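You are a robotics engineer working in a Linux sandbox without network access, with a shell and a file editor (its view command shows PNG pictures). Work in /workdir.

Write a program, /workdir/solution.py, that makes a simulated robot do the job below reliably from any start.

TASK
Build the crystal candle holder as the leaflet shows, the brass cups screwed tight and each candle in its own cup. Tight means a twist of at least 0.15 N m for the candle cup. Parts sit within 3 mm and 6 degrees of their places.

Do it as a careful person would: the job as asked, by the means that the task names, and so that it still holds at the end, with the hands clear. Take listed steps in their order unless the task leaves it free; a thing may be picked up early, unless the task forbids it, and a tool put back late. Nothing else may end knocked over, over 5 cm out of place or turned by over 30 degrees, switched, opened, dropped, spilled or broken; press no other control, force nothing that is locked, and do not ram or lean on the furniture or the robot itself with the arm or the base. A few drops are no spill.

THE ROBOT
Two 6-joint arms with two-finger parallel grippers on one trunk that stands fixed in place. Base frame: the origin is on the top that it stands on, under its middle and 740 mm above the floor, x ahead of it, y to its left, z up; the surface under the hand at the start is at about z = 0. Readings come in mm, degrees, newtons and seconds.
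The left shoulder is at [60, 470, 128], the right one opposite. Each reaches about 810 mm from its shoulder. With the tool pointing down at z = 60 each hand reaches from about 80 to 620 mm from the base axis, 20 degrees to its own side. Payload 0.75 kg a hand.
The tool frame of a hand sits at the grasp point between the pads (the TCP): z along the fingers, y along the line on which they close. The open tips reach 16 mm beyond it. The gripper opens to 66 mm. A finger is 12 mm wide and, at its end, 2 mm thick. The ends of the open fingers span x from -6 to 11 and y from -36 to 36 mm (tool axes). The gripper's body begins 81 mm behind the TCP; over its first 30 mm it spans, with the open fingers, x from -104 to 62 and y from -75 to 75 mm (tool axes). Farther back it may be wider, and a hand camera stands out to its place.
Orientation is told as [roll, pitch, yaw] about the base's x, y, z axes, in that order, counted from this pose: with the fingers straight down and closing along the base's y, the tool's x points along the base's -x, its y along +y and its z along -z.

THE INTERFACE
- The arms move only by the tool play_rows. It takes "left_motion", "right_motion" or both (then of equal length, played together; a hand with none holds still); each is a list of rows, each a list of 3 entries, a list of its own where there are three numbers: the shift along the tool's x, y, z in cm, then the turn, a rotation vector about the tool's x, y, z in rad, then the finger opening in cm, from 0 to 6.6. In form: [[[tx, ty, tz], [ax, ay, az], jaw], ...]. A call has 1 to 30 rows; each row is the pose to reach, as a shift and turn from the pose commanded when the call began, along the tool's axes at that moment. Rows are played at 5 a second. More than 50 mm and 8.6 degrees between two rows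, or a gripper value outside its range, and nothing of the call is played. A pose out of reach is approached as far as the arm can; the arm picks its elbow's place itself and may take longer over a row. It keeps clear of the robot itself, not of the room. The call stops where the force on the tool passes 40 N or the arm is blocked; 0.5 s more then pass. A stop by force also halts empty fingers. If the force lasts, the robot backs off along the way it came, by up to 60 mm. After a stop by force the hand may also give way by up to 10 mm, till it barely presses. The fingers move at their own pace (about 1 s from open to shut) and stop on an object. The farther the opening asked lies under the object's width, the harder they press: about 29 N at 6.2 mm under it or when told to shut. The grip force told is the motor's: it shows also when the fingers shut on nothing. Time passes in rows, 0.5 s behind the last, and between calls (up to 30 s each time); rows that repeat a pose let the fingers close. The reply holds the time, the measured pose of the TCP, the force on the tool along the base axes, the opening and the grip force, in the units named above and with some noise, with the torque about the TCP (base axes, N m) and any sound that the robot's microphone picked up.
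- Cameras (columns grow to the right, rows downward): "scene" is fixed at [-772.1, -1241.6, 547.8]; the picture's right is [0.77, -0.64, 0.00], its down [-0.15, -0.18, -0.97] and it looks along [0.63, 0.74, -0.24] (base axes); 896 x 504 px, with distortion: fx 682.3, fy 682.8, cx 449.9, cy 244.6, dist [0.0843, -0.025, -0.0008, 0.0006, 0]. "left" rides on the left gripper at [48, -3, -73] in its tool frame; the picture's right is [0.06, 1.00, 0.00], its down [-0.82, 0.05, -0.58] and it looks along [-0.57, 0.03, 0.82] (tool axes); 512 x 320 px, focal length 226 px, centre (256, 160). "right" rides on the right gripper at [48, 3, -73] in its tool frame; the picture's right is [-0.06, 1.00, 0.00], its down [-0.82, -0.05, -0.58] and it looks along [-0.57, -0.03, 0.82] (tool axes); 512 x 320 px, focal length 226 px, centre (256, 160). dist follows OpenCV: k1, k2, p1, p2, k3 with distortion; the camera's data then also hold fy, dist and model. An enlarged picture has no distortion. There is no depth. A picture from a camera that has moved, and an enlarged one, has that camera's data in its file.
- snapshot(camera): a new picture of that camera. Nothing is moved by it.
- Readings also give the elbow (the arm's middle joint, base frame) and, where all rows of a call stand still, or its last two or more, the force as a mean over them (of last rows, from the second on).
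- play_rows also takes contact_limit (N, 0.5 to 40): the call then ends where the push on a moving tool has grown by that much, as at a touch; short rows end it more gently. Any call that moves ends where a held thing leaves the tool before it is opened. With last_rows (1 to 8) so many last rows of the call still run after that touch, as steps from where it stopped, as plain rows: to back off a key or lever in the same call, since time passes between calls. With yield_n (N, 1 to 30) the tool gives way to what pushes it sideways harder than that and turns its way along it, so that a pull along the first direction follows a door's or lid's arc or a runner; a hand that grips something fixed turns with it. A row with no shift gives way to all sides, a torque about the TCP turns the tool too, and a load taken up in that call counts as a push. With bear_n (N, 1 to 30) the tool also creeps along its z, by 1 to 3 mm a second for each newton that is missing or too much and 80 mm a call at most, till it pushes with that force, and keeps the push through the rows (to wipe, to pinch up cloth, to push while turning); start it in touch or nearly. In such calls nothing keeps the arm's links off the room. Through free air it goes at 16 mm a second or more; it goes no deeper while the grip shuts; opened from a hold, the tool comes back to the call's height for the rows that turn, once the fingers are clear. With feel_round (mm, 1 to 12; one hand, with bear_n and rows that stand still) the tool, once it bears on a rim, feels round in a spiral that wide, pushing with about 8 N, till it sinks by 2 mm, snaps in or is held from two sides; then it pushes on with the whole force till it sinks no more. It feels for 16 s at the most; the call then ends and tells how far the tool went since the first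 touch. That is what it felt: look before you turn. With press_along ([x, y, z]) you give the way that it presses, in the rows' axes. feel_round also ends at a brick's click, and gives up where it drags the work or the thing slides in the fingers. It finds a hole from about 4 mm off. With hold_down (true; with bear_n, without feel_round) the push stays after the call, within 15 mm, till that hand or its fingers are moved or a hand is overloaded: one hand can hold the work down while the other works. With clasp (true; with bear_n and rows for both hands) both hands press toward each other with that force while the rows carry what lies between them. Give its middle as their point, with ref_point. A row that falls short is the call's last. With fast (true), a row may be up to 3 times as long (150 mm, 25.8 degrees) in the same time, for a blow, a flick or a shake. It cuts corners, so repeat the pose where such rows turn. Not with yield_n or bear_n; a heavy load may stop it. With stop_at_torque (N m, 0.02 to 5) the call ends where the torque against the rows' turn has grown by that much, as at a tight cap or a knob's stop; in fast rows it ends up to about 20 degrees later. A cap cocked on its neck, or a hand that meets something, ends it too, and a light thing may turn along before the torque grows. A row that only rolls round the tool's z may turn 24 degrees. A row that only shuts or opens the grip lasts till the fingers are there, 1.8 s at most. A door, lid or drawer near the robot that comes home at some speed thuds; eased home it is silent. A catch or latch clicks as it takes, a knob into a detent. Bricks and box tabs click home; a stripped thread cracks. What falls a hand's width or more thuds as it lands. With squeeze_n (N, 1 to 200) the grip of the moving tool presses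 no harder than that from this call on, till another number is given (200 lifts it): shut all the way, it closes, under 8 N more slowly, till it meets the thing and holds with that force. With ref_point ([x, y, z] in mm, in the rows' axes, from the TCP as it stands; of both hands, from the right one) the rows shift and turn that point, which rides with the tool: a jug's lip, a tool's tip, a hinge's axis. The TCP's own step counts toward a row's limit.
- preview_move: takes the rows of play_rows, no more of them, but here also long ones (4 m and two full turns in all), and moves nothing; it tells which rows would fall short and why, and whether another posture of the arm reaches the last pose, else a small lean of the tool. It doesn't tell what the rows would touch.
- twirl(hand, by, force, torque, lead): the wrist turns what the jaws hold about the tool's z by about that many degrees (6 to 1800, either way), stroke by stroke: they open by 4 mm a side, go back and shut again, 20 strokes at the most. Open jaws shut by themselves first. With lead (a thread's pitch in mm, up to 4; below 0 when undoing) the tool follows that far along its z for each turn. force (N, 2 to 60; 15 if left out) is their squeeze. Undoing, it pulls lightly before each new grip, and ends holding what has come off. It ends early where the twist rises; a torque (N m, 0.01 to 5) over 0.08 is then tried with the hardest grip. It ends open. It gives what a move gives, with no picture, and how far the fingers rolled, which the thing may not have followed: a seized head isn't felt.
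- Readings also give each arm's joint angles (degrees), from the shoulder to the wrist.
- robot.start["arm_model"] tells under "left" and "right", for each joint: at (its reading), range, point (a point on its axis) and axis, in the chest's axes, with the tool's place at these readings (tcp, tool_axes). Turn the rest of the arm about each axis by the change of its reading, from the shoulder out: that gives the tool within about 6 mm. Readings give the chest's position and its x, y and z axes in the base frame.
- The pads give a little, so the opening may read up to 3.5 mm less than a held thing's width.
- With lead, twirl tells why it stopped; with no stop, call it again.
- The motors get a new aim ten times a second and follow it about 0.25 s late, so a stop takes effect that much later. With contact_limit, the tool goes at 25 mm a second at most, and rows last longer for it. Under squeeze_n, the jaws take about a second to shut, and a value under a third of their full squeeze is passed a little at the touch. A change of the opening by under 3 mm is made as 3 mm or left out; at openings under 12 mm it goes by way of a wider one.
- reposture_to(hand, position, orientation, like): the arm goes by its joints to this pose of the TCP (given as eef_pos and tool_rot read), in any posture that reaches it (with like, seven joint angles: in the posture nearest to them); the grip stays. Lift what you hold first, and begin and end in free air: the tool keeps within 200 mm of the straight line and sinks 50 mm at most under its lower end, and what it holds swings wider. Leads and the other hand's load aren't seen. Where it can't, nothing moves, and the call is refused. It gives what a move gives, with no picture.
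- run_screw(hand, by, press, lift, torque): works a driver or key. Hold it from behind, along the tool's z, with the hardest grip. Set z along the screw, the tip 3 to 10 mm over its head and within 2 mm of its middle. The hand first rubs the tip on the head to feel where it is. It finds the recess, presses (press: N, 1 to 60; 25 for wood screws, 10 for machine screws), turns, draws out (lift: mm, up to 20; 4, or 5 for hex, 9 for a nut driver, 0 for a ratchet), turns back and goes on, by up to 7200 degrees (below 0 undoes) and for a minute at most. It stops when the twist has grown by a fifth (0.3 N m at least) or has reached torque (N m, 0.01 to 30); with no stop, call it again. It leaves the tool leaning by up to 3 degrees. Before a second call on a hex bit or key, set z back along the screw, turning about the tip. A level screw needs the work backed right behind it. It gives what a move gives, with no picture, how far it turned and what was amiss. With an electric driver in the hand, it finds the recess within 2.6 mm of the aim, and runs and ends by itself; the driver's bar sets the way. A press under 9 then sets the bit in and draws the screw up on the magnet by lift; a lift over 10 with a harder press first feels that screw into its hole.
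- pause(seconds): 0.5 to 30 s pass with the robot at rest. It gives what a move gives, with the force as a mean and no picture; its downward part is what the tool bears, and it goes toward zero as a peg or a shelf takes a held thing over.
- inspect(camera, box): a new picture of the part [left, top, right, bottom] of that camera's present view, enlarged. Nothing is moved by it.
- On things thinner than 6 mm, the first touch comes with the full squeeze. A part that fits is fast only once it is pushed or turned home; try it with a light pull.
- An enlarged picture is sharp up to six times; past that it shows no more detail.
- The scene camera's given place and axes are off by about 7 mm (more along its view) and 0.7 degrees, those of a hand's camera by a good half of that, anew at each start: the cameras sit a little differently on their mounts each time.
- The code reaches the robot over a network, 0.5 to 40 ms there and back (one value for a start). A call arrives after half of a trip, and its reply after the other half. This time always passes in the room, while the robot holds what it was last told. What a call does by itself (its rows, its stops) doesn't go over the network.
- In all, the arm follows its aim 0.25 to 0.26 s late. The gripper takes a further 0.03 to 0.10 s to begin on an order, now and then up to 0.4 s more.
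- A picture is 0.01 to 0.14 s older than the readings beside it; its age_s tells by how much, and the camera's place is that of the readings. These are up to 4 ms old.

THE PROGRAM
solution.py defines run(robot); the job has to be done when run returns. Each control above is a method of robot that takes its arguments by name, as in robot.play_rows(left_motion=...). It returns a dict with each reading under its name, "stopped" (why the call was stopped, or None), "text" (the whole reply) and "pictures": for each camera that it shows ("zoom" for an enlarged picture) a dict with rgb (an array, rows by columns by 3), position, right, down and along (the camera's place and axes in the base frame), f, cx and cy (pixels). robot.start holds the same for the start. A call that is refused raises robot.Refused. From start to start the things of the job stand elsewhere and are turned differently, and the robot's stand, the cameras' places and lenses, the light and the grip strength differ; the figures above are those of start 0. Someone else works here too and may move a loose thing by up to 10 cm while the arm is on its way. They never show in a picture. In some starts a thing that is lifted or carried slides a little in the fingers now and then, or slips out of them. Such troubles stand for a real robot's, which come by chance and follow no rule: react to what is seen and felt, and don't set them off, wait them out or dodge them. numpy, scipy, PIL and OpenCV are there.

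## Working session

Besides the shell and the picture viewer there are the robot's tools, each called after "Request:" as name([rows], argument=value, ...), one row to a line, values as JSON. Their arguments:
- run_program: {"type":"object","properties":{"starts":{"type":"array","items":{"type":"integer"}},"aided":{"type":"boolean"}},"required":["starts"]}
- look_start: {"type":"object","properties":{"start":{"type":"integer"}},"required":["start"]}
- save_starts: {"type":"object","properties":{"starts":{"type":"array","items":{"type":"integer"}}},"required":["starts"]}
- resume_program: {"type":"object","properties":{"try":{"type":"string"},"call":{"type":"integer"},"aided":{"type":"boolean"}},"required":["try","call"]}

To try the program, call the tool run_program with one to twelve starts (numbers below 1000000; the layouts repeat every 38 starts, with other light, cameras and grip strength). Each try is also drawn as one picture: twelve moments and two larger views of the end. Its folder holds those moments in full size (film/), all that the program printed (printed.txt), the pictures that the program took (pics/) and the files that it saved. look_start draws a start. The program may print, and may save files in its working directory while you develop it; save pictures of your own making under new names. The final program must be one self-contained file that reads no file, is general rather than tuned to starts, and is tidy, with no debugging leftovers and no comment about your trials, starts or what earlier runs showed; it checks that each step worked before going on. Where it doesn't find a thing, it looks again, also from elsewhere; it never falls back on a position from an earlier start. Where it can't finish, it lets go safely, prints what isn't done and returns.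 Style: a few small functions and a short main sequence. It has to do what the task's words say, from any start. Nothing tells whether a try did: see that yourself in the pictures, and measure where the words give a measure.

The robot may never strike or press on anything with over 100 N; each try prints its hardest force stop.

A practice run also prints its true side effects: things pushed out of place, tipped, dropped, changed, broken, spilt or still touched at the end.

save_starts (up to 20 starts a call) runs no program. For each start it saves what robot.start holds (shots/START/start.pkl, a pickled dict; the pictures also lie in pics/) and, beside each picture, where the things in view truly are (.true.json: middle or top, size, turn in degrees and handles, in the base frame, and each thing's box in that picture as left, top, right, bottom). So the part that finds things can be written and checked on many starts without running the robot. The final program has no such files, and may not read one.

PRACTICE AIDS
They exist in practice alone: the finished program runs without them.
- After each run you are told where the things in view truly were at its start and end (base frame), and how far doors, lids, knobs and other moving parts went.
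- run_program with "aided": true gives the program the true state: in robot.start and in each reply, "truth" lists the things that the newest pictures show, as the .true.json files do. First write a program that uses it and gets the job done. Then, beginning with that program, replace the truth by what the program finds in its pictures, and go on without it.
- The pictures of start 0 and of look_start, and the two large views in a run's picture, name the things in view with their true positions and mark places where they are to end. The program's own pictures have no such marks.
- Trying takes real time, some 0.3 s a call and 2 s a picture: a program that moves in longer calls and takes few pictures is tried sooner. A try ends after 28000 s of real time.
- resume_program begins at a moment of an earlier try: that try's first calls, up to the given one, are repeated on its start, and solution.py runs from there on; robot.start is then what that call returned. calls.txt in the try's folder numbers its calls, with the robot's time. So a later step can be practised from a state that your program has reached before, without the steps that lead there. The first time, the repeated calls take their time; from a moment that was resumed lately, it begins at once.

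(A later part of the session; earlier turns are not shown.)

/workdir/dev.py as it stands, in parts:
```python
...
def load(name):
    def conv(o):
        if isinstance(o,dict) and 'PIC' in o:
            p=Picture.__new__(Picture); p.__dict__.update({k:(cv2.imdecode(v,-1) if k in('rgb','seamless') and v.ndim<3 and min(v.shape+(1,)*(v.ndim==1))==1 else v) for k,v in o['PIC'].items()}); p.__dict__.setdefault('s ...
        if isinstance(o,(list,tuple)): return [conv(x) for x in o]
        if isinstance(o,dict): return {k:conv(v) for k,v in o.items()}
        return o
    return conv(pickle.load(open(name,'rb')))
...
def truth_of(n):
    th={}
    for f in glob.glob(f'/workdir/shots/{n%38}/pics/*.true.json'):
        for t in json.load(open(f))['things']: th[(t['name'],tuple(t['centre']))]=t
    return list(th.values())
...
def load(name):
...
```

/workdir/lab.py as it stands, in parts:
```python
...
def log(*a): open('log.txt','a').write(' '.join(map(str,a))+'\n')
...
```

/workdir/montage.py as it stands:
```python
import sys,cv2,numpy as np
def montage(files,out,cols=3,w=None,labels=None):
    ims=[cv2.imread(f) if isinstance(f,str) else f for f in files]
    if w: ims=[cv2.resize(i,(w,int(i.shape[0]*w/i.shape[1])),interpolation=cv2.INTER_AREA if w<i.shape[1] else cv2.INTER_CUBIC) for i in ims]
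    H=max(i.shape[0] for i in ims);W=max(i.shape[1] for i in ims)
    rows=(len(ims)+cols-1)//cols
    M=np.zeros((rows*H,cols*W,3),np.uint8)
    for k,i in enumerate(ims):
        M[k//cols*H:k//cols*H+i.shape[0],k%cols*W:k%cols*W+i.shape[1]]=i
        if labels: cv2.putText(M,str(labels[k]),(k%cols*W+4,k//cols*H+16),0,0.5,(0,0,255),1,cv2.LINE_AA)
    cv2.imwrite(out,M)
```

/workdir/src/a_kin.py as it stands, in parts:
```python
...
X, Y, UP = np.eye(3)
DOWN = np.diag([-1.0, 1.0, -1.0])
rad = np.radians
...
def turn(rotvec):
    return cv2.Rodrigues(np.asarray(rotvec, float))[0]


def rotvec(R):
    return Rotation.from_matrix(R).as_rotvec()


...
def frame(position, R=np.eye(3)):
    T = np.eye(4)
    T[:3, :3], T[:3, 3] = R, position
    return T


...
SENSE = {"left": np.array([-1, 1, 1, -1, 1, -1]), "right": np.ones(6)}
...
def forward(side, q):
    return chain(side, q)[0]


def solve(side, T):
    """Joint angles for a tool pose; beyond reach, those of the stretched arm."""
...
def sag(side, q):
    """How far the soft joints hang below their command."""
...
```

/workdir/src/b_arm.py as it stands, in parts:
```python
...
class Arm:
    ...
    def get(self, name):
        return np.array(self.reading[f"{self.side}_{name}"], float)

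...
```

```bash
cd /workdir; python - <<'E'
from dev import *
L=pickle.load(open('runs/007_start5/log.pkl','rb'))
qp=None
for e in L[:30]+L[40:68]+L[80:108]:
    s=e['side']; c=e['cmd']
    T=frame(*c) if isinstance(c,tuple) else c
    qc=solve(s,T); q=rad(np.delete(e['r'][s+'_joint angles'],2))*SENSE[s]
    R = Rotation.from_euler("xyz", e['r'][s+"_tool_rot"], degrees=True).as_matrix()
    q2=solve(s,frame(e['r'][s+'_eef_pos'],R@DOWN))
    print(s[0],e['tag'][:4],np.degrees(qc-q2+sag(s,q)).round(2),np.degrees(q2-q).round(2), (np.degrees(q2-qp).round(2) if qp is not None else ''))
    qp=q2
E
```

```text
l repo [ 0.07 -0.38  0.59  0.21  0.22  0.22] [-0.03 -0.05 -0.03 -0.   -0.06  0.02] 
l big [ 0.1   0.56  0.26  0.12 -0.49  0.52] [ 0.02 -0.07  0.13 -0.02 -0.06 -0.02] [-37.65  41.77 -45.54   0.09   4.59  15.96]
l paus [ 0.12  0.25  0.8   0.01 -0.72  0.4 ] [ 0.    0.04 -0.01 -0.01 -0.03  0.  ] [-0.02  0.31 -0.55  0.11  0.23  0.12]
l paus [ 0.12  0.27  0.74  0.01 -0.57  0.4 ] [ 0.   -0.07  0.05 -0.01 -0.08 -0.  ] [-0.   -0.01  0.06  0.   -0.15 -0.  ]
l step [ 0.39  0.49  0.87  0.05 -0.38  0.51] [-0.02 -0.04 -0.03  0.   -0.02 -0.06] [-0.02  0.03  0.12  0.21  0.05  0.14]
l step [ 0.16  0.55  0.66  0.18 -0.28  0.35] [ 0.06 -0.05  0.03 -0.08 -0.08 -0.15] [0.48 0.19 0.46 0.12 0.14 0.41]
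l step [ 0.43  0.77  0.59 -0.21  0.02  0.42] [-0.06 -0.02 -0.04  0.05 -0.03 -0.07] [-0.02  0.03  0.33  0.63 -0.06  0.17]
l step [0.14 0.93 0.41 0.22 0.09 0.18] [ 0.08 -0.03  0.08 -0.03 -0.06  0.02] [ 0.54  0.09  0.42 -0.18  0.17  0.49]
l step [ 0.18  0.62  0.45  0.02 -0.28  0.17] [-0.01  0.04 -0.1   0.02  0.04 -0.02] [0.21 0.57 0.22 0.45 0.6  0.26]
l step [0.34 0.86 0.04 0.05 0.33 0.37] [-0.02  0.05 -0.05  0.03 -0.02 -0.07] [ 0.09  0.01  0.66  0.21 -0.37  0.05]
l step [-0.02  0.5  -0.1  -0.11 -0.12  0.04] [-0.01 -0.04  0.04 -0.06 -0.02 -0.09] [ 0.11  0.11 -0.11 -0.09  0.2   0.08]
l step [-0.1   0.27 -0.08 -0.43 -0.16  0.04] [ 0.02 -0.06  0.07  0.01 -0.13 -0.04] [-0.17 -0.02 -0.27  0.07 -0.2  -0.25]
l step [-0.33 -0.01  0.03 -0.05 -0.45 -0.2 ] [ 0.   -0.03  0.01 -0.    0.01 -0.05] [-0.02  0.03 -0.36 -0.62  0.04 -0.01]
l step [-0.37 -0.36  0.15  0.04 -0.16 -0.23] [-0.01  0.07 -0.16 -0.04  0.08  0.03] [-0.21  0.1  -0.37 -0.34 -0.53 -0.22]
l step [-0.32 -0.52  0.13 -0.09 -0.42 -0.14] [-0.01 -0.02 -0.08  0.03 -0.   -0.01] [-0.3  -0.09 -0.23 -0.13  0.02 -0.34]
l step [-0.28 -0.72  0.31 -0.02 -0.55 -0.3 ] [-0.   -0.07  0.09 -0.08 -0.02 -0.  ] [-0.29 -0.05 -0.43 -0.32 -0.11 -0.09]
l step [-0.35 -0.65  0.21  0.06 -0.07 -0.27] [ 0.01  0.   -0.07 -0.01 -0.04 -0.08] [-0.18 -0.33 -0.15 -0.33 -0.72 -0.28]
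l step [-0.41 -0.63 -0.04  0.03 -0.28 -0.27] [ 0.03  0.03  0.03 -0.02  0.04 -0.03] [-0.19 -0.27 -0.   -0.21 -0.03 -0.25]
l step [-0.35 -0.5  -0.41  0.09  0.13 -0.03] [ 0.02 -0.15  0.16 -0.04 -0.12 -0.02] [-0.31 -0.38  0.13 -0.31 -0.66 -0.49]
l step [-0.34 -0.75  0.27  0.05 -0.15 -0.16] [-0.04  0.04 -0.08 -0.04 -0.08 -0.04] [-0.26 -0.01 -0.93 -0.2   0.04 -0.12]
l step [-0.22 -0.44 -0.06 -0.01  0.13 -0.31] [-0.01 -0.02  0.01 -0.03 -0.1  -0.04] [-0.36 -0.56  0.08 -0.19 -0.52 -0.11]
l step [-0.22 -0.41 -0.32 -0.27  0.01 -0.21] [ 0.04 -0.01  0.01 -0.01 -0.03 -0.09] [-0.25 -0.28  0.    0.02 -0.13 -0.34]
l step [ 0.04 -0.16 -0.02 -0.02  0.22  0.05] [ 0.03 -0.01 -0.03  0.09  0.01 -0.1 ] [-0.01  0.   -0.04  0.    0.04 -0.01]
l step [ 0.27  0.15  0.08  0.14 -0.06  0.17] [ 0.05 -0.07  0.01 -0.03 -0.06  0.03] [ 0.02 -0.06  0.14  0.09  0.52  0.13]
l step [ 0.22  0.4  -0.08  0.19  0.3   0.16] [-0.05 -0.07  0.02  0.08 -0.07 -0.11] [ 0.3   0.    0.41  0.2  -0.11  0.26]
l step [0.24 0.5  0.33 0.13 0.02 0.1 ] [-0.02  0.08 -0.23 -0.02  0.15 -0.1 ] [ 0.23  0.14 -0.16  0.3   0.52  0.31]
l step [ 0.18  0.85 -0.21  0.07  0.25  0.05] [-0.01 -0.01 -0.05 -0.01  0.06 -0.1 ] [ 0.31 -0.09  0.78  0.31  0.01  0.3 ]
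l step [ 0.26  1.01 -0.34  0.1   0.56 -0.03] [ 0.06 -0.03  0.03 -0.   -0.    0.03] [ 0.17  0.08  0.38  0.21 -0.07  0.33]
l away [ 0.3   0.97 -0.58 -0.09 -0.   -0.3 ] [-0.03 -0.05  0.05  0.07 -0.1  -0.01] [ 0.01  1.88 -1.18  1.97 -0.19 -0.04]
l dith [ 0.02 -0.2  -0.2   0.11 -0.17  0.03] [-0.    0.   -0.11 -0.    0.   -0.03] [ 0.23 -0.65  1.04 -1.97  0.9  -0.03]
l big [-0.13 -0.69  1.   -0.25 -0.66  0.15] [-0.01 -0.05  0.05 -0.05  0.   -0.05] [ -2.6  -19.35  37.65   0.36 -53.3   -0.12]
l paus [-0.12 -0.59  0.75 -0.26 -0.42  0.16] [-0.01 -0.05 -0.01 -0.04 -0.04 -0.06] [-0.01 -0.1   0.24  0.01 -0.24 -0.01]
l paus [-0.11 -0.46  0.59 -0.2  -0.38  0.06] [ 0.07  0.02  0.06 -0.1  -0.07  0.04] [-0.01 -0.13  0.16 -0.06 -0.04  0.11]
l step [ 0.14 -0.18  0.44  0.05  0.34  0.31] [ 0.07 -0.01  0.06 -0.1  -0.05  0.04] [ 0.   -0.03  0.4   0.   -0.47 -0.  ]
l step [ 0.25  0.06  0.63  0.21 -0.04  0.4 ] [ 0.01 -0.    0.02 -0.11 -0.02 -0.  ] [0.14 0.01 0.06 0.09 0.63 0.16]
l step [ 0.37  0.32  0.54 -0.13  0.24  0.46] [-0.06 -0.02 -0.04 -0.03  0.05 -0.01] [ 0.13 -0.01  0.34  0.58 -0.03  0.19]
l step [ 0.26  0.55  0.7   0.17 -0.01  0.28] [ 0.01 -0.    0.04 -0.07 -0.06 -0.08] [ 0.36  0.01  0.08 -0.04  0.5   0.43]
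l step [0.17 0.69 0.63 0.38 0.18 0.08] [ 0.05  0.01 -0.04 -0.04  0.1  -0.03] [0.34 0.11 0.32 0.04 0.05 0.45]
l step [ 0.13  0.6   0.77  0.4  -0.1   0.01] [ 0.03 -0.04 -0.03 -0.01  0.02 -0.01] [0.28 0.34 0.11 0.23 0.53 0.31]
l step [-0.08  0.38  0.31 -0.18  0.03 -0.09] [-0.01 -0.07  0.08  0.12 -0.06 -0.16] [-0.04 -0.03  0.21  0.33 -0.39 -0.15]
l step [-0.17  0.08  0.11 -0.21 -0.02 -0.24] [ 0.04 -0.02  0.03  0.   -0.06  0.04] [-0.15  0.06 -0.05 -0.22 -0.19 -0.1 ]
l step [-0.2  -0.12 -0.18 -0.17 -0.09 -0.2 ] [ 0.01 -0.07  0.07 -0.09 -0.03 -0.05] [-0.23 -0.05  0.05 -0.29 -0.18 -0.29]
l step [-0.25 -0.4  -0.01 -0.1  -0.35 -0.2 ] [ 0.01 -0.04  0.05 -0.01 -0.02 -0.  ] [-0.2   0.03 -0.42 -0.31  0.01 -0.25]
l step [-0.02 -0.43 -0.14 -0.4  -0.04  0.17] [ 0.04  0.04 -0.07 -0.06  0.03 -0.02] [-0.48 -0.22 -0.12  0.05 -0.55 -0.62]
l step [-0.24 -0.45 -0.27 -0.18  0.06  0.02] [ 0.   -0.    0.01 -0.02 -0.01 -0.12] [-0.04 -0.24 -0.12 -0.46 -0.34 -0.1 ]
l step [-0.22 -0.53 -0.37 -0.19  0.1   0.11] [ 0.03 -0.07 -0.03  0.04 -0.   -0.06] [-0.27 -0.17 -0.15 -0.24 -0.29 -0.33]
l step [-0.29 -0.54 -0.33 -0.19 -0.08 -0.14] [-0.05 -0.01 -0.02 -0.    0.03 -0.06] [-0.18 -0.25 -0.29 -0.25 -0.07 -0.  ]
l step [-0.31 -0.54 -0.26 -0.14 -0.18 -0.07] [ 0.03 -0.06  0.06 -0.01 -0.11  0.02] [-0.22 -0.25 -0.32 -0.31 -0.14 -0.33]
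l step [-0.2  -0.57 -0.24 -0.21 -0.11 -0.23] [-0.03  0.02 -0.01  0.01 -0.03 -0.07] [-0.36 -0.22 -0.27 -0.18 -0.31 -0.09]
l step [-0.26 -0.67 -0.05 -0.03 -0.22 -0.26] [ 0.07 -0.04 -0.05 -0.11 -0.05  0.11] [-0.2  -0.15 -0.44 -0.42 -0.13 -0.22]
l step [-0.17 -0.55 -0.31 -0.23  0.1   0.02] [ 0.03 -0.01  0.07 -0.06 -0.12  0.08] [-0.34 -0.38  0.02 -0.05 -0.57 -0.53]
l step [ 0.08 -0.29 -0.03  0.03  0.11  0.27] [ 0.04 -0.02  0.03 -0.07 -0.08 -0.02] [ 0.01 -0.01 -0.03 -0.01  0.24  0.  ]
l step [ 0.31 -0.07  0.28 -0.12  0.2   0.52] [ 0.05  0.   -0.03 -0.07  0.08 -0.02] [ 0.01  0.02 -0.06  0.4   0.16  0.  ]
l step [0.16 0.19 0.54 0.15 0.33 0.19] [ 0.05  0.   -0.03  0.    0.1   0.06] [ 0.4  -0.   -0.   -0.02  0.13  0.58]
l step [ 0.04  0.5   0.43  0.36  0.45 -0.15] [ 0.03 -0.06  0.02  0.05  0.03 -0.05] [ 0.37 -0.06  0.35  0.05  0.13  0.59]
l step [ 0.09  0.72  0.5   0.47  0.19 -0.21] [ 0.03 -0.03  0.01  0.09 -0.08 -0.04] [0.2  0.03 0.18 0.14 0.49 0.31]
l step [ 0.15  0.58  0.71  0.19  0.27 -0.04] [ 0.02 -0.04 -0.06 -0.09 -0.   -0.06] [0.19 0.39 0.04 0.52 0.17 0.08]
l away [-0.11  0.54  0.42 -0.27  0.19  0.26] [ 0.04 -0.09  0.07 -0.07 -0.07  0.05] [-1.58  0.15  0.13 -1.28  0.64  1.11]
r repo [ 0.27 -0.39 -0.38 -0.25  0.28  0.52] [-0.01  0.07 -0.05  0.05 -0.02  0.04] [ 74.35 -22.04   7.98   1.72  49.24  14.58]
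r big [ 0.09  0.53  0.21 -0.12 -0.41 -0.52] [-0.01 -0.04  0.08  0.02 -0.04  0.12] [ 37.8   41.79 -46.47  -0.13   4.58 -15.21]
r paus [ 0.1   0.4   0.47 -0.12 -0.53 -0.51] [-0.02 -0.1   0.02  0.02 -0.02  0.11] [-0.01  0.14 -0.26 -0.    0.12 -0.01]
r paus [ 0.09  0.27  0.67 -0.12 -0.61 -0.42] [-0.01  0.02 -0.08  0.02  0.06  0.02] [ 0.01  0.13 -0.2  -0.    0.08 -0.09]
r step [ 0.33  0.51  0.92  0.03 -0.34 -0.22] [-0.    0.03  0.02  0.02  0.04  0.07] [ 0.01  0.01  0.    0.11 -0.02  0.04]
r step [ 0.38  0.68  0.62 -0.14  0.04  0.11] [ 0.    0.02 -0.13  0.04  0.11 -0.01] [ 0.2   0.09  0.55  0.42 -0.14 -0.07]
r step [0.17 0.84 0.27 0.2  0.06 0.32] [ 0.07  0.01 -0.13 -0.06  0.02  0.03] [ 0.46  0.09  0.59 -0.1   0.22  0.04]
r step [ 0.17  0.56  0.49  0.11 -0.32  0.22] [ 0.01  0.05 -0.1  -0.02  0.05  0.08] [0.24 0.54 0.03 0.34 0.62 0.35]
r step [0.24 0.8  0.21 0.24 0.17 0.35] [-0.01 -0.05  0.14 -0.   -0.1   0.1 ] [ 0.19  0.01  0.54  0.11 -0.25  0.12]
r step [0.25 0.93 0.24 0.05 0.16 0.32] [ 0.03 -0.12  0.05 -0.06 -0.05  0.08] [0.24 0.12 0.22 0.44 0.25 0.28]
r step [ 0.    0.58  0.09 -0.21 -0.29  0.07] [ 0.03 -0.02 -0.05 -0.06  0.05  0.08] [-0.01  0.11 -0.1   0.    0.2   0.  ]
r step [-0.24  0.32 -0.13 -0.23 -0.05 -0.1 ] [ 0.02 -0.01  0.02 -0.08 -0.03  0.1 ] [-0.    0.01 -0.02 -0.22 -0.48 -0.08]
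r step [-0.19  0.09 -0.12 -0.26 -0.19 -0.28] [ 0.02 -0.03  0.06  0.   -0.04  0.03] [-0.3  -0.02 -0.27 -0.22 -0.11 -0.07]
r step [-0.33 -0.24 -0.14  0.03 -0.29 -0.25] [ 0.01  0.05 -0.17  0.06  0.11  0.05] [-0.12  0.08 -0.23 -0.54 -0.14 -0.28]
r step [-0.21 -0.49  0.21 -0.19 -0.44 -0.13] [ 0.04  0.05 -0.16 -0.07  0.02  0.08] [-0.36 -0.   -0.6  -0.03 -0.1  -0.37]
r step [-0.29 -0.61 -0.04 -0.22 -0.11 -0.24] [-0.03  0.02 -0.07  0.02  0.04  0.14] [-0.17 -0.12 -0.   -0.22 -0.57 -0.14]
r step [-0.2  -0.43 -0.31 -0.24  0.03 -0.08] [ 0.03 -0.02 -0.05 -0.01 -0.03  0.03] [-0.34 -0.44  0.02 -0.22 -0.38 -0.41]
r step [-0.17 -0.46 -0.31 -0.28  0.02  0.01] [-0.05  0.06  0.    0.08  0.03 -0.01] [-0.28 -0.22 -0.25 -0.21 -0.23 -0.34]
r step [-0.19 -0.38 -0.56 -0.22  0.04 -0.22] [ 0.02  0.02  0.01 -0.02 -0.03  0.07] [-0.23 -0.34  0.   -0.31 -0.27 -0.02]
r step [-0.21 -0.67 -0.09 -0.26 -0.28 -0.18] [-0.01  0.06 -0.11 -0.03  0.04  0.08] [-0.23  0.04 -0.72 -0.2   0.08 -0.29]
r step [-0.21 -0.56 -0.06 -0.32 -0.15 -0.13] [-0.06 -0.01  0.01  0.08 -0.02  0.08] [-0.25 -0.37 -0.28 -0.19 -0.36 -0.3 ]
r step [-0.29 -0.49 -0.29 -0.16 -0.24 -0.31] [-0.03 -0.03 -0.02 -0.03  0.03  0.01] [-0.16 -0.32 -0.03 -0.41 -0.16 -0.07]
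r step [-0.07 -0.15 -0.14  0.19  0.23 -0.07] [ 0.   -0.12  0.09 -0.03 -0.09  0.02] [ 0.03 -0.09  0.11 -0.1  -0.22  0.01]
r step [0.17 0.05 0.08 0.13 0.25 0.1 ] [ 0.01 -0.07  0.01 -0.02 -0.07  0.1 ] [0.01 0.05 0.03 0.31 0.23 0.09]
r step [ 0.38  0.25  0.1  -0.24  0.06  0.34] [-0.05  0.08 -0.06  0.09  0.07  0.01] [0.04 0.05 0.23 0.62 0.43 0.  ]
r step [0.27 0.6  0.06 0.02 0.1  0.34] [ 0.01 -0.02  0.04  0.08 -0.03  0.06] [ 0.36 -0.1   0.3  -0.01  0.21  0.25]
r step [ 0.25  0.79 -0.06  0.17  0.36  0.39] [-0.02  0.04 -0.   -0.02 -0.05  0.06] [ 0.27  0.06  0.36  0.1  -0.02  0.2 ]
r step [0.24 0.82 0.23 0.   0.09 0.26] [ 0.04 -0.03 -0.04 -0.   -0.03  0.14] [ 0.26  0.22 -0.03  0.41  0.52  0.38]
```

```bash
cd /workdir; python - <<'E'
from dev import *
L=pickle.load(open('runs/007_start5/log.pkl','rb'))
qp=None
for e in L[:40]+L[40:68]:
    s=e['side']; c=e['cmd']
    T=frame(*c) if isinstance(c,tuple) else c
    qc=solve(s,T)
    R = Rotation.from_euler("xyz", e['r'][s+"_tool_rot"], degrees=True).as_matrix()
    P=frame(e['r'][s+'_eef_pos'],R@DOWN)
    Tc=forward(s,qc+sag(s,qc))
    W=turn(qc[0]*UP)
    print(s[0],e['tag'][:4],e['r']['time_s'],((P[:3,3]-Tc[:3,3])@W).round(1),(np.degrees(rotvec(P[:3,:3]@Tc[:3,:3].T))@W).round(1), ((P[:3,3]-qp)@W).round(1) if qp is not None else '',((Tc[:3,3]-cp)@W).round(1) if qp is not None else '')
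    qp=P[:3,3]; cp=Tc[:3,3]
E
sed -n 1,12p runs/015_start41/calls.txt | cut -c1-200
```

```text
l repo 1.1 [ 3.4 -1.   1.3] [-0.2 -0.4  0.1]  
l big 4.8 [-2.4 -1.2  5.7] [-0.1 -0.3  0.4] [ 256.  -155.   -33.1] [ 261.7 -152.6  -37.6]
l paus 6.3 [-1.4 -1.   5.9] [ 0.  -0.3  0.3] [1.  0.2 0.2] [0. 0. 0.]
l paus 11.8 [-1.  -1.   5.7] [ 0.  -0.4  0.3] [ 0.4 -0.  -0.2] [0. 0. 0.]
l step 12.6 [-0.6 -3.3  8.2] [-0.  -1.   0.1] [-0.4  0.5 -0.8] [-0.8  2.8 -3.2]
l step 13.4 [-0.7 -1.9  7.6] [-0.2 -0.9  0.1] [-1.   4.2 -3.8] [-0.8  2.8 -3.2]
l step 14.1 [-0.3 -2.8  9. ] [ 0.2 -1.4  0. ] [-0.4  1.9 -1.8] [-0.9  2.8 -3.2]
l step 14.8 [-0.7 -1.8  9.3] [-0.2 -1.4 -0. ] [-1.3  3.7 -2.8] [-0.9  2.8 -3.2]
l step 15.5 [-1.2 -1.5  7. ] [-0.  -0.8 -0. ] [-1.4  3.2 -5.4] [-0.9  2.8 -3.1]
l step 16.3 [-0.4 -2.8  6.8] [-0.  -1.2  0. ] [-0.2  1.4 -3.3] [-0.9  2.8 -3.1]
l step 17.0 [-1.6  0.5  3.4] [ 0.1 -0.3  0.1] [-0.2  0.5 -0.3] [ 1.  -2.8  3.1]
l step 17.8 [-1.2  2.2  1.7] [ 0.4 -0.   0.2] [ 1.3 -1.1  1.4] [ 0.9 -2.8  3.1]
l step 18.5 [-1.4  2.8  0.1] [0.  0.4 0.2] [ 0.7 -2.2  1.5] [ 0.9 -2.8  3.2]
l step 19.2 [ 0.7  2.8 -2.3] [-0.   0.4  0.1] [ 2.9 -2.8  0.8] [ 0.9 -2.8  3.2]
l step 19.9 [ 0.1  2.8 -3.7] [0.1 0.8 0.2] [ 0.3 -2.8  1.8] [ 0.8 -2.8  3.2]
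l step 20.6 [ 0.5  2.3 -4.5] [ 0.  1. -0.] [ 1.2 -3.4  2.5] [ 0.8 -2.8  3.2]
l step 21.3 [ 1.8  2.6 -4.4] [-0.1  0.5  0.1] [ 2.1 -2.5  3.3] [ 0.8 -2.8  3.3]
l step 22.1 [ 0.6  3.2 -5.5] [-0.   1.   0.1] [-0.5 -2.2  2.2] [ 0.8 -2.8  3.3]
l step 22.8 [ 1.   2.5 -6.4] [-0.1  0.8  0.3] [ 1.2 -3.5  2.4] [ 0.7 -2.8  3.3]
l step 23.7 [ 2.   2.6 -5. ] [-0.   0.6  0.2] [ 1.7 -2.8  4.8] [ 0.7 -2.8  3.3]
l step 24.6 [ 1.6  1.8 -4.1] [ 0.   0.4 -0.1] [ 0.3 -3.6  4.2] [ 0.7 -2.9  3.4]
l step 25.3 [ 0.7  2.7 -5.2] [0.3 0.7 0.1] [-0.3 -2.   2.3] [ 0.6 -2.9  3.4]
l step 26.0 [ 1.3 -0.3 -1.6] [ 0. -0.  0.] [-0.1 -0.1  0.2] [-0.6  2.9 -3.4]
l step 26.7 [-0.3 -2.6  1.4] [-0.1 -0.2 -0.1] [-2.2  0.5 -0.3] [-0.7  2.9 -3.4]
l step 27.4 [-0.  -2.4  2.7] [-0.2 -0.6 -0.1] [-0.4  3.1 -2.1] [-0.7  2.9 -3.3]
l step 28.2 [-0.4 -2.4  5.6] [-0.1 -0.8 -0.2] [-1.1  2.9 -0.4] [-0.7  2.8 -3.3]
l step 29.0 [-1.5 -1.7  5.7] [-0.1 -0.9 -0.1] [-1.8  3.5 -3.2] [-0.7  2.8 -3.3]
l step 29.7 [-1.1 -2.4  6.3] [-0.1 -1.2 -0.3] [-0.3  2.1 -2.6] [-0.8  2.8 -3.3]
l away 30.6 [-3.2 -2.1  4.9] [ 0.1 -0.4 -0.6] [ 7.4  6.6 -9.2] [ 9.6  6.3 -7.8]
l dith 32.7 [-0.4 -0.5 -2.8] [-0.1  0.6 -0. ] [-6.8 -4.7  0.1] [-9.6 -6.3  7.8]
l away 33.6 [ 1.5 -1.3 -3.5] [ 0.3  0.2 -0. ] [-2.7  3.5  1.5] [-4.7  4.3  2.2]
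l dith 35.8 [-0.7 -0.6  0.5] [-0.1  0.1 -0.2] [ 2.5 -3.5  1.8] [ 4.8 -4.2 -2.2]
l away 36.7 [-2.6  2.5  4.9] [-0.1 -0.5  0.1] [ 7.4 -3.1 -1.4] [ 9.3 -6.1 -5.7]
l dith 38.8 [ 1.4 -0.4 -3.1] [-0.1  0.3 -0. ] [-5.2  3.3 -2.2] [-9.3  6.2  5.7]
l away 39.7 [ 1.   2.2 -1.5] [0.2 0.1 0.6] [-4.4 -9.8  4.3] [ -4.  -12.4   2.8]
l dith 41.8 [-1.9  1.2  4.6] [ 0.2 -0.4  0.2] [ 1.3 11.3  3.4] [ 4.3 12.3 -2.8]
l away 42.7 [-2.4 -1.   7.4] [ 0.2 -0.8  0.1] [ 6.1  9.6 -5.6] [ 6.6 11.8 -8.4]
l dith 44.8 [ 0.  -0.7  1. ] [-0.1 -0.  -0.1] [ -3.8 -11.7   2. ] [ -6.2 -12.1   8.4]
l away 45.8 [ 1.7 -0.8 -1.7] [-0.   0.1  0.3] [-4.6  4.1  7.4] [-6.3  4.2 10.1]
l dith 47.9 [-2.   0.6  4.3] [ 0.1 -0.3  0.2] [ 2.7 -2.8 -4.1] [  6.3  -4.2 -10.1]
l big 49.4 [ 2.7  1.8 -0.2] [0.2 0.3 0.2] [ 35.2 -20.8 -25.9] [ 30.4 -22.1 -21.4]
l paus 50.9 [ 2.5  1.8 -0.6] [0.2 0.2 0.2] [-0.3 -0.1 -0.4] [0. 0. 0.]
l paus 56.4 [ 1.8  1.5 -0.6] [0.2 0.2 0.1] [-0.7 -0.3  0. ] [0. 0. 0.]
l step 57.1 [ 2.9 -1.4  2.1] [-0.2 -0.6  0.1] [ 0.   0.  -1.7] [-1.1  2.8 -4.4]
l step 57.8 [ 2.  -2.7  4.7] [-0.4 -0.6  0.1] [-2.   1.5 -1.7] [-1.1  2.8 -4.4]
l step 58.5 [ 2.1 -2.8  6.9] [-0.1 -1.1  0. ] [-1.   2.8 -2.2] [-1.2  2.8 -4.3]
l step 59.3 [ 1.5 -2.7  9.6] [-0.3 -1.3 -0. ] [-1.7  3.  -1.6] [-1.2  2.8 -4.3]
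l step 60.0 [ 1.7 -2.5 10.5] [-0.4 -1.5 -0.1] [-1.1  3.  -3.3] [-1.2  2.8 -4.3]
l step 60.7 [ 1.6 -2.3 10.2] [-0.4 -1.3 -0.1] [-1.4  3.1 -4.6] [-1.3  2.8 -4.2]
l step 61.4 [0.7 1.2 5.4] [ 0.2 -0.7 -0. ] [ 0.4  0.6 -0.5] [ 1.3 -2.8  4.2]
l step 62.1 [0.3 2.1 1.4] [ 0.3 -0.2 -0.1] [ 0.9 -1.9  0.2] [ 1.3 -2.8  4.3]
l step 62.8 [-0.6  2.1 -2.5] [0.3 0.4 0. ] [ 0.3 -2.7  0.4] [ 1.2 -2.8  4.3]
l step 63.5 [-0.3  2.4 -4.2] [0.2 0.7 0.1] [ 1.5 -2.6  2.7] [ 1.2 -2.8  4.3]
l step 64.3 [ 0.3  1.3 -4.8] [0.3 0.6 0.1] [ 1.7 -3.9  3.7] [ 1.1 -2.8  4.4]
l step 65.0 [ 0.2  2.5 -5.7] [0.2 0.6 0.2] [ 1.  -1.6  3.5] [ 1.1 -2.8  4.4]
l step 65.7 [ 0.2  2.4 -7.1] [0.1 0.8 0.3] [ 1.1 -3.   3. ] [ 1.  -2.8  4.4]
l step 66.4 [-0.1  3.  -7.2] [0.3 0.9 0.2] [ 0.7 -2.2  4.3] [ 1.  -2.8  4.4]
l step 67.1 [-0.   3.1 -7. ] [0.2 1.  0.2] [ 1.  -2.8  4.7] [ 0.9 -2.8  4.5]
l step 67.8 [ 0.3  2.3 -7. ] [0.3 0.9 0. ] [ 1.3 -3.5  4.5] [ 0.9 -2.8  4.5]
l step 68.5 [ 0.9  2.3 -6.7] [0.2 0.9 0. ] [ 1.4 -2.9  4.8] [ 0.8 -2.8  4.5]
l step 69.3 [ 0.8  2.1 -6.9] [0.2 0.8 0.2] [ 0.7 -3.   4.3] [ 0.8 -2.8  4.5]
l step 70.0 [ 1.  -0.7 -2.6] [-0.2  0.2  0.1] [-0.6  0.  -0.2] [-0.8  2.8 -4.5]
l step 70.7 [ 1.6 -2.4  1.8] [-0.2 -0.4  0.1] [-0.2  1.2 -0.1] [-0.8  2.8 -4.5]
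l step 71.4 [ 2.2 -1.8  6.1] [-0.3 -1.   0. ] [-0.3  3.4 -0.2] [-0.9  2.8 -4.5]
l step 72.2 [ 1.6 -1.3  8.3] [-0.3 -1.4 -0.1] [-1.5  3.4 -2.3] [-0.9  2.8 -4.5]
l step 72.9 [ 0.7 -2.1 10.1] [-0.3 -1.4 -0.2] [-1.9  2.1 -2.6] [-1.   2.8 -4.4]
l step 73.7 [ 1.9 -1.8 10.5] [-0.2 -1.6 -0.2] [ 0.2  3.1 -4. ] [-1.   2.8 -4.4]
l away 74.6 [0.9 1.7 7.9] [ 0.1 -1.1  0.3] [ -1.7 -17.1  -3.4] [ -0.6 -20.6  -0.8]
1 1.0 s pause
2 1.8 s reposture_to
3 2.5 s play_rows
4 3.3 s play_rows
5 5.2 s play_rows
6 6.2 s pause
7 7.0 s reposture_to
8 8.2 s play_rows
9 8.9 s play_rows
10 11.4 s play_rows
11 16.0 s play_rows
12 17.0 s pause
```

```bash
cd /workdir; tail -3 runs/015_start41/calls.txt; grep -v preview runs/015_start41/log.txt | sed -n '/STEP/,$p' | cut -c1-200 | head -70; python - <<'E'
from dev import *
for t in truth_of(0): print(t['name'],t['centre'],t.get('size'))
E
```

```text
218 206.7 s play_rows
219 208.6 s play_rows
220 208.6 s inspect
STEP ball tall call 156 real 79
  plan 0.76 left ball [123.2 139.5  28.1] ax [0. 0. 1.] s 0.34 slant 55 -> [252.5  26.6  61.5]
    #158 t124 l play_rows  r28 p[151.6 188.5  68. ] q[-39.  -2. 147. -77.  57. 138.] F[1.5 0.1 1.5] M[-0.03  0.04 -0.03] w59.0 
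  locate ball [122.3 139.3  28.1] ax [0. 0. 1.] s 0.47 moved [-0.89 -0.19 -0.06]
    #160 t125 l play_rows  r3 p[133.7 159.6  44.4] q[-48.   5. 147. -88.  51. 145.] F[-2.3  2.7  1.6] M[-0.02  0.06 -0.04] w59.0 
  locate ball [122.5 139.6  28.1] ax [0. 0. 1.] s 0.44 moved [0.11 0.23 0.04]
    #162 t127 l play_rows  r4 p[123.5 143.4  30.5] q[-52.   9. 146. -96.  49. 149.] F[-1.6  2.4  1.2] M[ 0.    0.08 -0.01] w59.0 
    #163 t128 l play_rows  r1 p[124.3 141.7  30.9] q[-52.   9. 146. -96.  49. 150.] F[-1.8  2.5  2.4] M[ 0.01 -0.08  0.08] w42.5 
    #164 t130 l play_rows  r5 p[122.7 143.7  64. ] q[-52.   1. 145. -88.  49. 138.] F[-0.6  0.4 -4.6] M[ 0.03 -0.02  0.01] w42.5 
    #166 t133 l play_rows  r13 p[254.1  27.5 244.8] q[-47.  26.  66. -56.  98. 101.] F[ 1.4 -0.7  1.2] M[ 0.    0.06 -0.02] w42.5 
  in hand ball [0.3 0.2 4.5] ax [-0.83  0.01 -0.56] s 0.38 moved [-0.42  0.18  0.63] [ 0.13  0.77 -0.18] world ball [251.1  25.5 242. ] ax [-0.02  0.01  1.  ] s 0.38
    #168 t135 l play_rows  r5 p[254.3  29.5 228.1] q[-46.  26.  69. -57.  96. 103.] F[ 1.1 -0.8  0.6] M[ 0.07  0.03 -0.02] w42.5 
    #169 t136 l play_rows  r1 p[256.2  28.9 226.1] q[-46.  27.  69. -57.  96. 104.] F[-0.8 -0.3  0.3] M[ 0.09  0.   -0.04] w42.5 
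    #170 t136 l play_rows  r1 p[256.2  28.7 224.4] q[-46.  27.  69. -57.  96. 104.] F[-1.7  1.  -0.9] M[-0.07  0.03  0.02] w42.5 
    #171 t137 l play_rows  r1 p[255.   29.1 224.6] q[-46.  27.  69. -56.  96. 103.] F[ 2.1 -2.  -2.3] M[-0.03  0.   -0.06] w42.5 
    #172 t138 l play_rows  r1 p[254.8  28.1 225.6] q[-46.  27.  69. -57.  96. 103.] F[-0.1  0.  -1.4] M[ 0.06 -0.06  0.08] w42.5 
    #173 t140 l play_rows  r7 p[255.4  28.7 216.1] q[-46.  27.  70. -56.  95. 105.] F[ 1.  -1.7  1.5] M[0.01 0.03 0.03] w42.5 
    #174 t145 l play_rows  r22 p[254.5  28.9  64.6] q[-46.  38.  83. -57.  82. 124.] F[ 0.9 -1.3  1.4] M[ 0.08  0.02 -0.02] w42.5 
  in hand ball [0.3 0.2 4.3] ax [-0.82  0.02 -0.57] s 0.37 moved [-0.04  0.01 -0.25] [ 0.14 -1.13 -0.23] world ball [251.7  27.   62. ] ax [0.02 0.01 1.  ] s 0.37
    #176 t146 l play_rows  r1 p[255.3  30.1  62.8] q[-46.  38.  83. -57.  82. 124.] F[ 1.2 -1.3  0.7] M[ 0.03  0.02 -0.04] w59.5 
    #177 t148 l play_rows  r6 p[286.8  50.2  86.3] q[-42.  37.  80. -55.  88. 122.] F[-0.7  0.2 -2.9] M[-0.04 -0.08  0.03] w59.5 
STEP ball medium call 177 real 103
  plan 0.95 left ball [292.3 281.5  27.8] ax [0. 0. 1.] s 0.39 slant 35 -> [252.5 126.6  61.5]
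    #179 t158 l play_rows  r30 p[337.7 197.8 344. ] q[-53. -15.  91.  16.  70. -53.] F[ 3.  -3.3  3.2] M[ 0.06  0.08 -0.02] w59.5 
    #180 t161 l play_rows  r12 p[255.9 281.7  86.9] q[-67. -18. 145.  44.  47. -98.] F[0.3 0.3 2.1] M[ 0.01  0.02 -0.02] w59.5 
  locate ball [291.6 282.3  28.3] ax [0. 0. 1.] s 0.48 moved [-0.68  0.79  0.44]
    #182 t162 l play_rows  r3 p[275.3 283.6  51.3] q[ -62.  -10.  147.   52.   39. -105.] F[ 0.3 -1.2  2.5] M[0.02 0.03 0.01] w59.5 
  locate ball [292.1 282.   28. ] ax [0. 0. 1.] s 0.39 moved [ 0.41 -0.24 -0.24]
    #184 t164 l play_rows  r4 p[288.3 282.9  30.6] q[ -59.   -5.  147.   59.   34. -111.] F[-2.6  1.8  1.3] M[0.03 0.02 0.02] w59.5 
    #185 t165 l play_rows  r1 p[290.3 282.3  30.9] q[ -58.   -5.  147.   60.   34. -111.] F[-2.2  2.5  0.3] M[ 0.03 -0.05  0.03] w59.5 
    #186 t166 l play_rows  r1 p[291.1 282.2  31.4] q[ -59.   -5.  147.   60.   34. -111.] F[-1.6  2.7 -0.2] M[-0.02  0.   -0.03] w42.7 
    #187 t168 l play_rows  r5 p[288.9 284.   65.4] q[-59. -11. 145.  49.  40. -98.] F[-0.5  0.8 -4.1] M[-0.03 -0.01 -0.04] w42.7 
    #189 t170 l play_rows  r9 p[250.2 124.7 184. ] q[-76.  -5. 111.  33.  60. -76.] F[ 0.5 -0.8  0.8] M[ 0.06  0.02 -0.04] w42.7 
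  in hand ball [-0.8 -0.   5. ] ax [-0.57 -0.   -0.82] s 0.38 moved [-2.01 -0.02  1.69] [ 0.01  0.06 -0.01] world ball [253.6 123.8 180.4] ax [0. 0. 1.] s 0.38
    #191 t171 l play_rows  r2 p[248.8 127.5 176.4] q[-76.  -5. 112.  34.  59. -77.] F[ 1.8 -2.7  0.2] M[ 0.05  0.06 -0.02] w42.7 
    #192 t172 l play_rows  r1 p[249.3 128.3 173.5] q[-76.  -5. 113.  34.  58. -77.] F[-0.3 -0.6  0.3] M[0.06 0.06 0.  ] w42.7 
    #193 t173 l play_rows  r1 p[249.7 128.  172.2] q[-76.  -4. 113.  35.  58. -77.] F[ 0.4  4.  -2.6] M[-0.01  0.04 -0.05] w42.7 
    #194 t174 l play_rows  r1 p[248.  127.4 172.5] q[-76.  -4. 113.  34.  58. -78.] F[ 0.2 -0.8 -3.2] M[-0.02  0.02  0.04] w42.7 
    #195 t174 l play_rows  r1 p[248.5 127.8 173.8] q[-76.  -5. 113.  34.  58. -77.] F[-0.7 -0.1 -4.6] M[-0.06  0.    0.03] w42.7 
    #196 t176 l play_rows  r7 p[250.1 127.4 162.5] q[-76.  -4. 114.  35.  56. -79.] F[ 0.  -0.6  1.6] M[0.05 0.03 0.01] w42.7 
    #197 t180 l play_rows  r15 p[250.1 127.6  66.8] q[-76.   6. 124.  47.  42. -96.] F[2.1 0.2 1.8] M[ 0.02 -0.01 -0.01] w42.7 
  in hand ball [-0.3 -0.1  4.5] ax [-0.57 -0.01 -0.82] s 0.40 moved [ 0.52 -0.06 -0.49] [-0.58 -0.23  0.41] world ball [252.8 126.8  63.3] ax [-0.01 -0.    1.  ] s 0.40
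    #199 t181 l play_rows  r1 p[248.2 126.5  65.8] q[-76.   6. 124.  47.  42. -96.] F[ 0.6 -0.7  2.1] M[ 0.01  0.04 -0.01] w58.7 
    #200 t183 l play_rows  r6 p[220.9 135.8 102.1] q[-81.  -1. 124.  42.  50. -93.] F[-0.4  0.5 -2.4] M[-0.07  0.02 -0.04] w58.7 
STEP ball short call 200 real 126
  plan 0.99 left ball [379.3 403.   19.1] ax [0. 0. 1.] s 0.28 slant 15 -> [252.6 -73.4  61.5]
    #202 t188 l play_rows  r14 p[360.8 400.5  89.3] q[-15. -12. 133.   3.  44. -18.] F[0.6 0.4 1.3] M[0.01 0.02 0.  ] w58.7 
    #203 t189 l play_rows  r1 p[361.8 403.7  84.6] q[-14. -11. 133.   3.  44. -18.] F[ 0.1 -1.6  1.1] M[0.04 0.05 0.04] w58.7 
  locate ball [378.7 403.3  19.7] ax [0. 0. 1.] s 0.42 moved [-0.62  0.25  0.56]
    #205 t191 l play_rows  r3 p[371.3 405.   46.6] q[-14.  -5. 135.   4.  35. -19.] F[0.  0.1 2. ] M[ 0.02  0.   -0.02] w58.7 
  locate ball [378.9 403.4  19.4] ax [0. 0. 1.] s 0.37 moved [ 0.13  0.14 -0.3 ]
    #207 t192 l play_rows  r4 p[377.9 403.3  23. ] q[-14.  -0. 135.   5.  30. -19.] F[ 1.2 -0.4  1.7] M[ 0.    0.06 -0.02] w58.7 
    #208 t194 l play_rows  r1 p[378.  403.6  22.9] q[-14.  -0. 135.   4.  30. -19.] F[-0.6 -0.5  4.5] M[-0.01 -0.08  0.09] w43.1 
    #209 t195 l play_rows  r5 p[375.4 404.1  56. ] q[-14.  -5. 133.   4.  38. -18.] F[-0.6 -0.3 -4.1] M[-0.01 -0.04  0.06] w41.0 
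    #211 t200 l play_rows  r21 p[249.1 -82.  135.3] q[-75.  45.  39.  11.  87. -60.] F[-2.5  4.7 -2.1] M[ 0.04  0.03 -0.01] w40.8 
  in hand ball [-1.5 -0.2 -0.4] ax [-0.27 -0.01 -0.96] s 0.35 moved [-1.61 -0.2  -3.96] [-0.57  0.62  0.15] world ball [250.3 -82.6 136.1] ax [ 0.01 -0.01  1.  ] s 0.35
    #213 t202 l play_rows  r6 p[250.5 -73.3 127.1] q[-75.  41.  49.  11.  81. -61.] F[ 2.5 -9.3  0.2] M[ 0.03  0.03 -0.01] w40.8 
    #214 t203 l play_rows  r1 p[251.8 -71.2 116.5] q[-75.  41.  51.  12.  80. -62.] F[-0.7  0.7 -0.4] M[-0.02  0.06 -0.05] w40.8 
    #215 t204 l play_rows  r1 p[251.5 -70.2 113.1] q[-75.  41.  50.  12.  81. -62.] F[-1.6  8.1 -2.6] M[-0.08 -0.05  0.04] w40.8 
    #216 t204 l play_rows  r1 p[250.6 -72.7 116.7] q[-75.  42.  49.  11.  81. -61.] F[-2.8  8.2 -2.3] M[-0.03 -0.03  0.05] w40.8 
    #217 t205 l play_rows  r1 p[251.1 -72.1 114.2] q[-75.  41.  50.  11.  80. -61.] F[  2.8 -10.5  -0.3] M[ 0.05 -0.02 -0.01] w40.8 
    #218 t207 l play_rows  r5 p[252.3 -72.3 105.4] q[-75.  41.  52.  11.  78. -62.] F[ 0.5 -2.7 -0.4] M[ 0.08 -0.01 -0.01] w40.8 
    #219 t209 l play_rows  r7 p[252.6 -72.8  66.6] q[-75.  42.  58.  12.  71. -64.] F[ 0.4 -0.4  3.6] M[ 0.29 -0.08 -0.05] w40.6 
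  in hand ball [-1.5 -0.1 -1. ] ax [-0.25 -0.03 -0.97] s 0.30 moved [ 0.03  0.13 -0.62] [-1.08 -0.91  0.32] world ball [253.6 -73.1  67.9] ax [-0.03 -0.01  1.  ] s 0.30
  !! put: the ball does not go down
  !! assemble: the ball does not go down
crystal ball [378.0, 244.0, 28.0] [45.0, 45.0, 38.0]
spool spacer [167.0, 204.0, 12.0] [26.0, 26.0, 14.0]
crystal ball [91.0, 61.0, 19.0] [45.0, 45.0, 38.0]
drip dish [273.0, -185.0, 16.0] [54.0, 54.0, 14.0]
green candle [220.0, -57.0, 59.0] [21.0, 21.0, 90.0]
spool spacer [207.0, 141.0, 16.0] [26.0, 26.0, 14.0]
crystal ball [109.0, 229.0, 19.0] [45.0, 45.0, 38.0]
spool spacer [363.0, 337.0, 16.0] [26.0, 26.0, 14.0]
crystal ball [87.0, 342.0, 19.0] [45.0, 45.0, 38.0]
drip dish [256.0, -278.0, 16.0] [54.0, 54.0, 14.0]
cream candle [220.0, -102.0, 59.0] [21.0, 21.0, 90.0]
crystal ball [433.0, 376.0, 19.0] [45.0, 45.0, 38.0]
drip dish [359.0, -174.0, 16.0] [54.0, 54.0, 14.0]
pink candle [220.0, -12.0, 59.0] [21.0, 21.0, 90.0]
candle cup [104.0, -140.0, 17.0] [30.0, 30.0, 34.0]
candle cup [343.0, -320.0, 15.0] [30.0, 30.0, 34.0]
```

```bash
cd /workdir; cat > solution.py <<'E'
import numpy as np, cv2
def run(robot):
    s=robot.snapshot(camera='scene')['pictures']['scene']
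    c=np.array([250,-30,150.])-s['position']
    u=s['cx']+s['f']*(c@s['right'])/(c@s['along']); v=s['cy']+s['f']*(c@s['down'])/(c@s['along'])
    z=robot.inspect(camera='scene',box=[int(u-90),int(v-60),int(u+90),int(v+50)])['pictures']['zoom']
    cv2.imwrite('z.png',z['rgb'][...,::-1])
    print(robot.pause(seconds=1)['text'][:600])
E
```

```text
(no output)
```

Request:
resume_program(try="015_start41", call=219)

```text
start 41: the program ran to its end; ended at 210 s after 3 calls; force stops 0; side effects: ch ball5 is still touched; picture: runs/016_start41/film.png
truly, at the start (base frame, mm): crystal ball middle [121.0, 138.0, 28.0], turned 132.0 degrees; crystal ball middle [290.0, 280.0, 28.0], turned 91.0 degrees; drip dish middle [182.0, -206.0, 16.0], turned 130.0 degrees; green candle middle [120.0, -57.0, 59.0], turned -90.0 degrees; crystal ball middle [125.0, 332.0, 28.0], turned -23.0 degrees; spool spacer middle [129.0, 52.0, 16.0], turned 171.0 degrees; crystal ball middle [-65.0, 207.0, 19.0], turned -147.0 degrees; spool spacer middle [359.0, 267.0, 12.0], turned -86.0 degrees; crystal ball middle [197.0, 392.0, 19.0], turned 106.0 degrees; drip dish middle [67.0, -275.0, 12.0], turned -80.0 degrees; cream candle middle [120.0, -102.0, 59.0], turned -90.0 degrees; crystal ball middle [377.0, 401.0, 19.0], turned -30.0 degrees; drip dish middle [377.0, -264.0, 7.0], turned 159.0 degrees; pink candle middle [120.0, -12.0, 59.0], turned -90.0 degrees; candle cup middle [5.0, -123.0, 17.0], turned 169.0 degrees; candle cup middle [143.0, -317.0, 15.0], turned -4.0 degrees
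truly, at the end (base frame, mm): crystal ball middle [250.0, 26.0, 62.0], turned 102.0 degrees; crystal ball middle [249.0, 125.0, 62.0], turned 76.0 degrees; drip dish middle [182.0, -206.0, 16.0], turned 130.0 degrees; green candle middle [120.0, -57.0, 59.0], turned -90.0 degrees; crystal ball middle [125.0, 332.0, 28.0], turned -23.0 degrees; spool spacer middle [129.0, 52.0, 16.0], turned 171.0 degrees; crystal ball middle [-65.0, 207.0, 19.0], turned -147.0 degrees; spool spacer middle [359.0, 267.0, 12.0], turned -86.0 degrees; crystal ball middle [197.0, 392.0, 19.0], turned 106.0 degrees; drip dish middle [67.0, -275.0, 12.0], turned -80.0 degrees; cream candle middle [120.0, -102.0, 59.0], turned -90.0 degrees; crystal ball middle [250.0, -75.0, 67.0], turned -46.0 degrees; drip dish middle [377.0, -264.0, 7.0], turned 159.0 degrees; pink candle middle [120.0, -12.0, 59.0], turned -90.0 degrees; candle cup middle [5.0, -123.0, 17.0], turned 169.0 degrees; candle cup middle [143.0, -317.0, 15.0], turned -4.0 degrees
time_s: 210.3
left_eef_pos: [248.2, -73.8, 64.1]
left_tool_rot: [-2.6, -14.7, -13.9]
left_contact_force: [0.1, -0.7, 1.1]
left_mean force: [0.98, -1.31, 1.25]
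left_wrist_torque: [0.11, -0.02, 0.03]
left_grip_width: 40.6
left_finger_force: 31.2
left_joint angles: [74.9, 42.3, 0.0, 57.8, -12.2, 70.7, 63.7]
left_elbow: [124.0, 232.1, 310.0]
right_eef_pos: [348.6, -472.1, 310.9]
right_tool_rot: [-0.1, -4.9, -0.2]
right_contact_force: [-0.2, -0.4, -0.5]
right_mean force: [0.14, 0.01, 0.08]
right_wrist_torque: [-0.04, -0.02, 0.0]
right_grip_width: 66.0
right_finger_force: 0.1
right_joint angles: [-0
```

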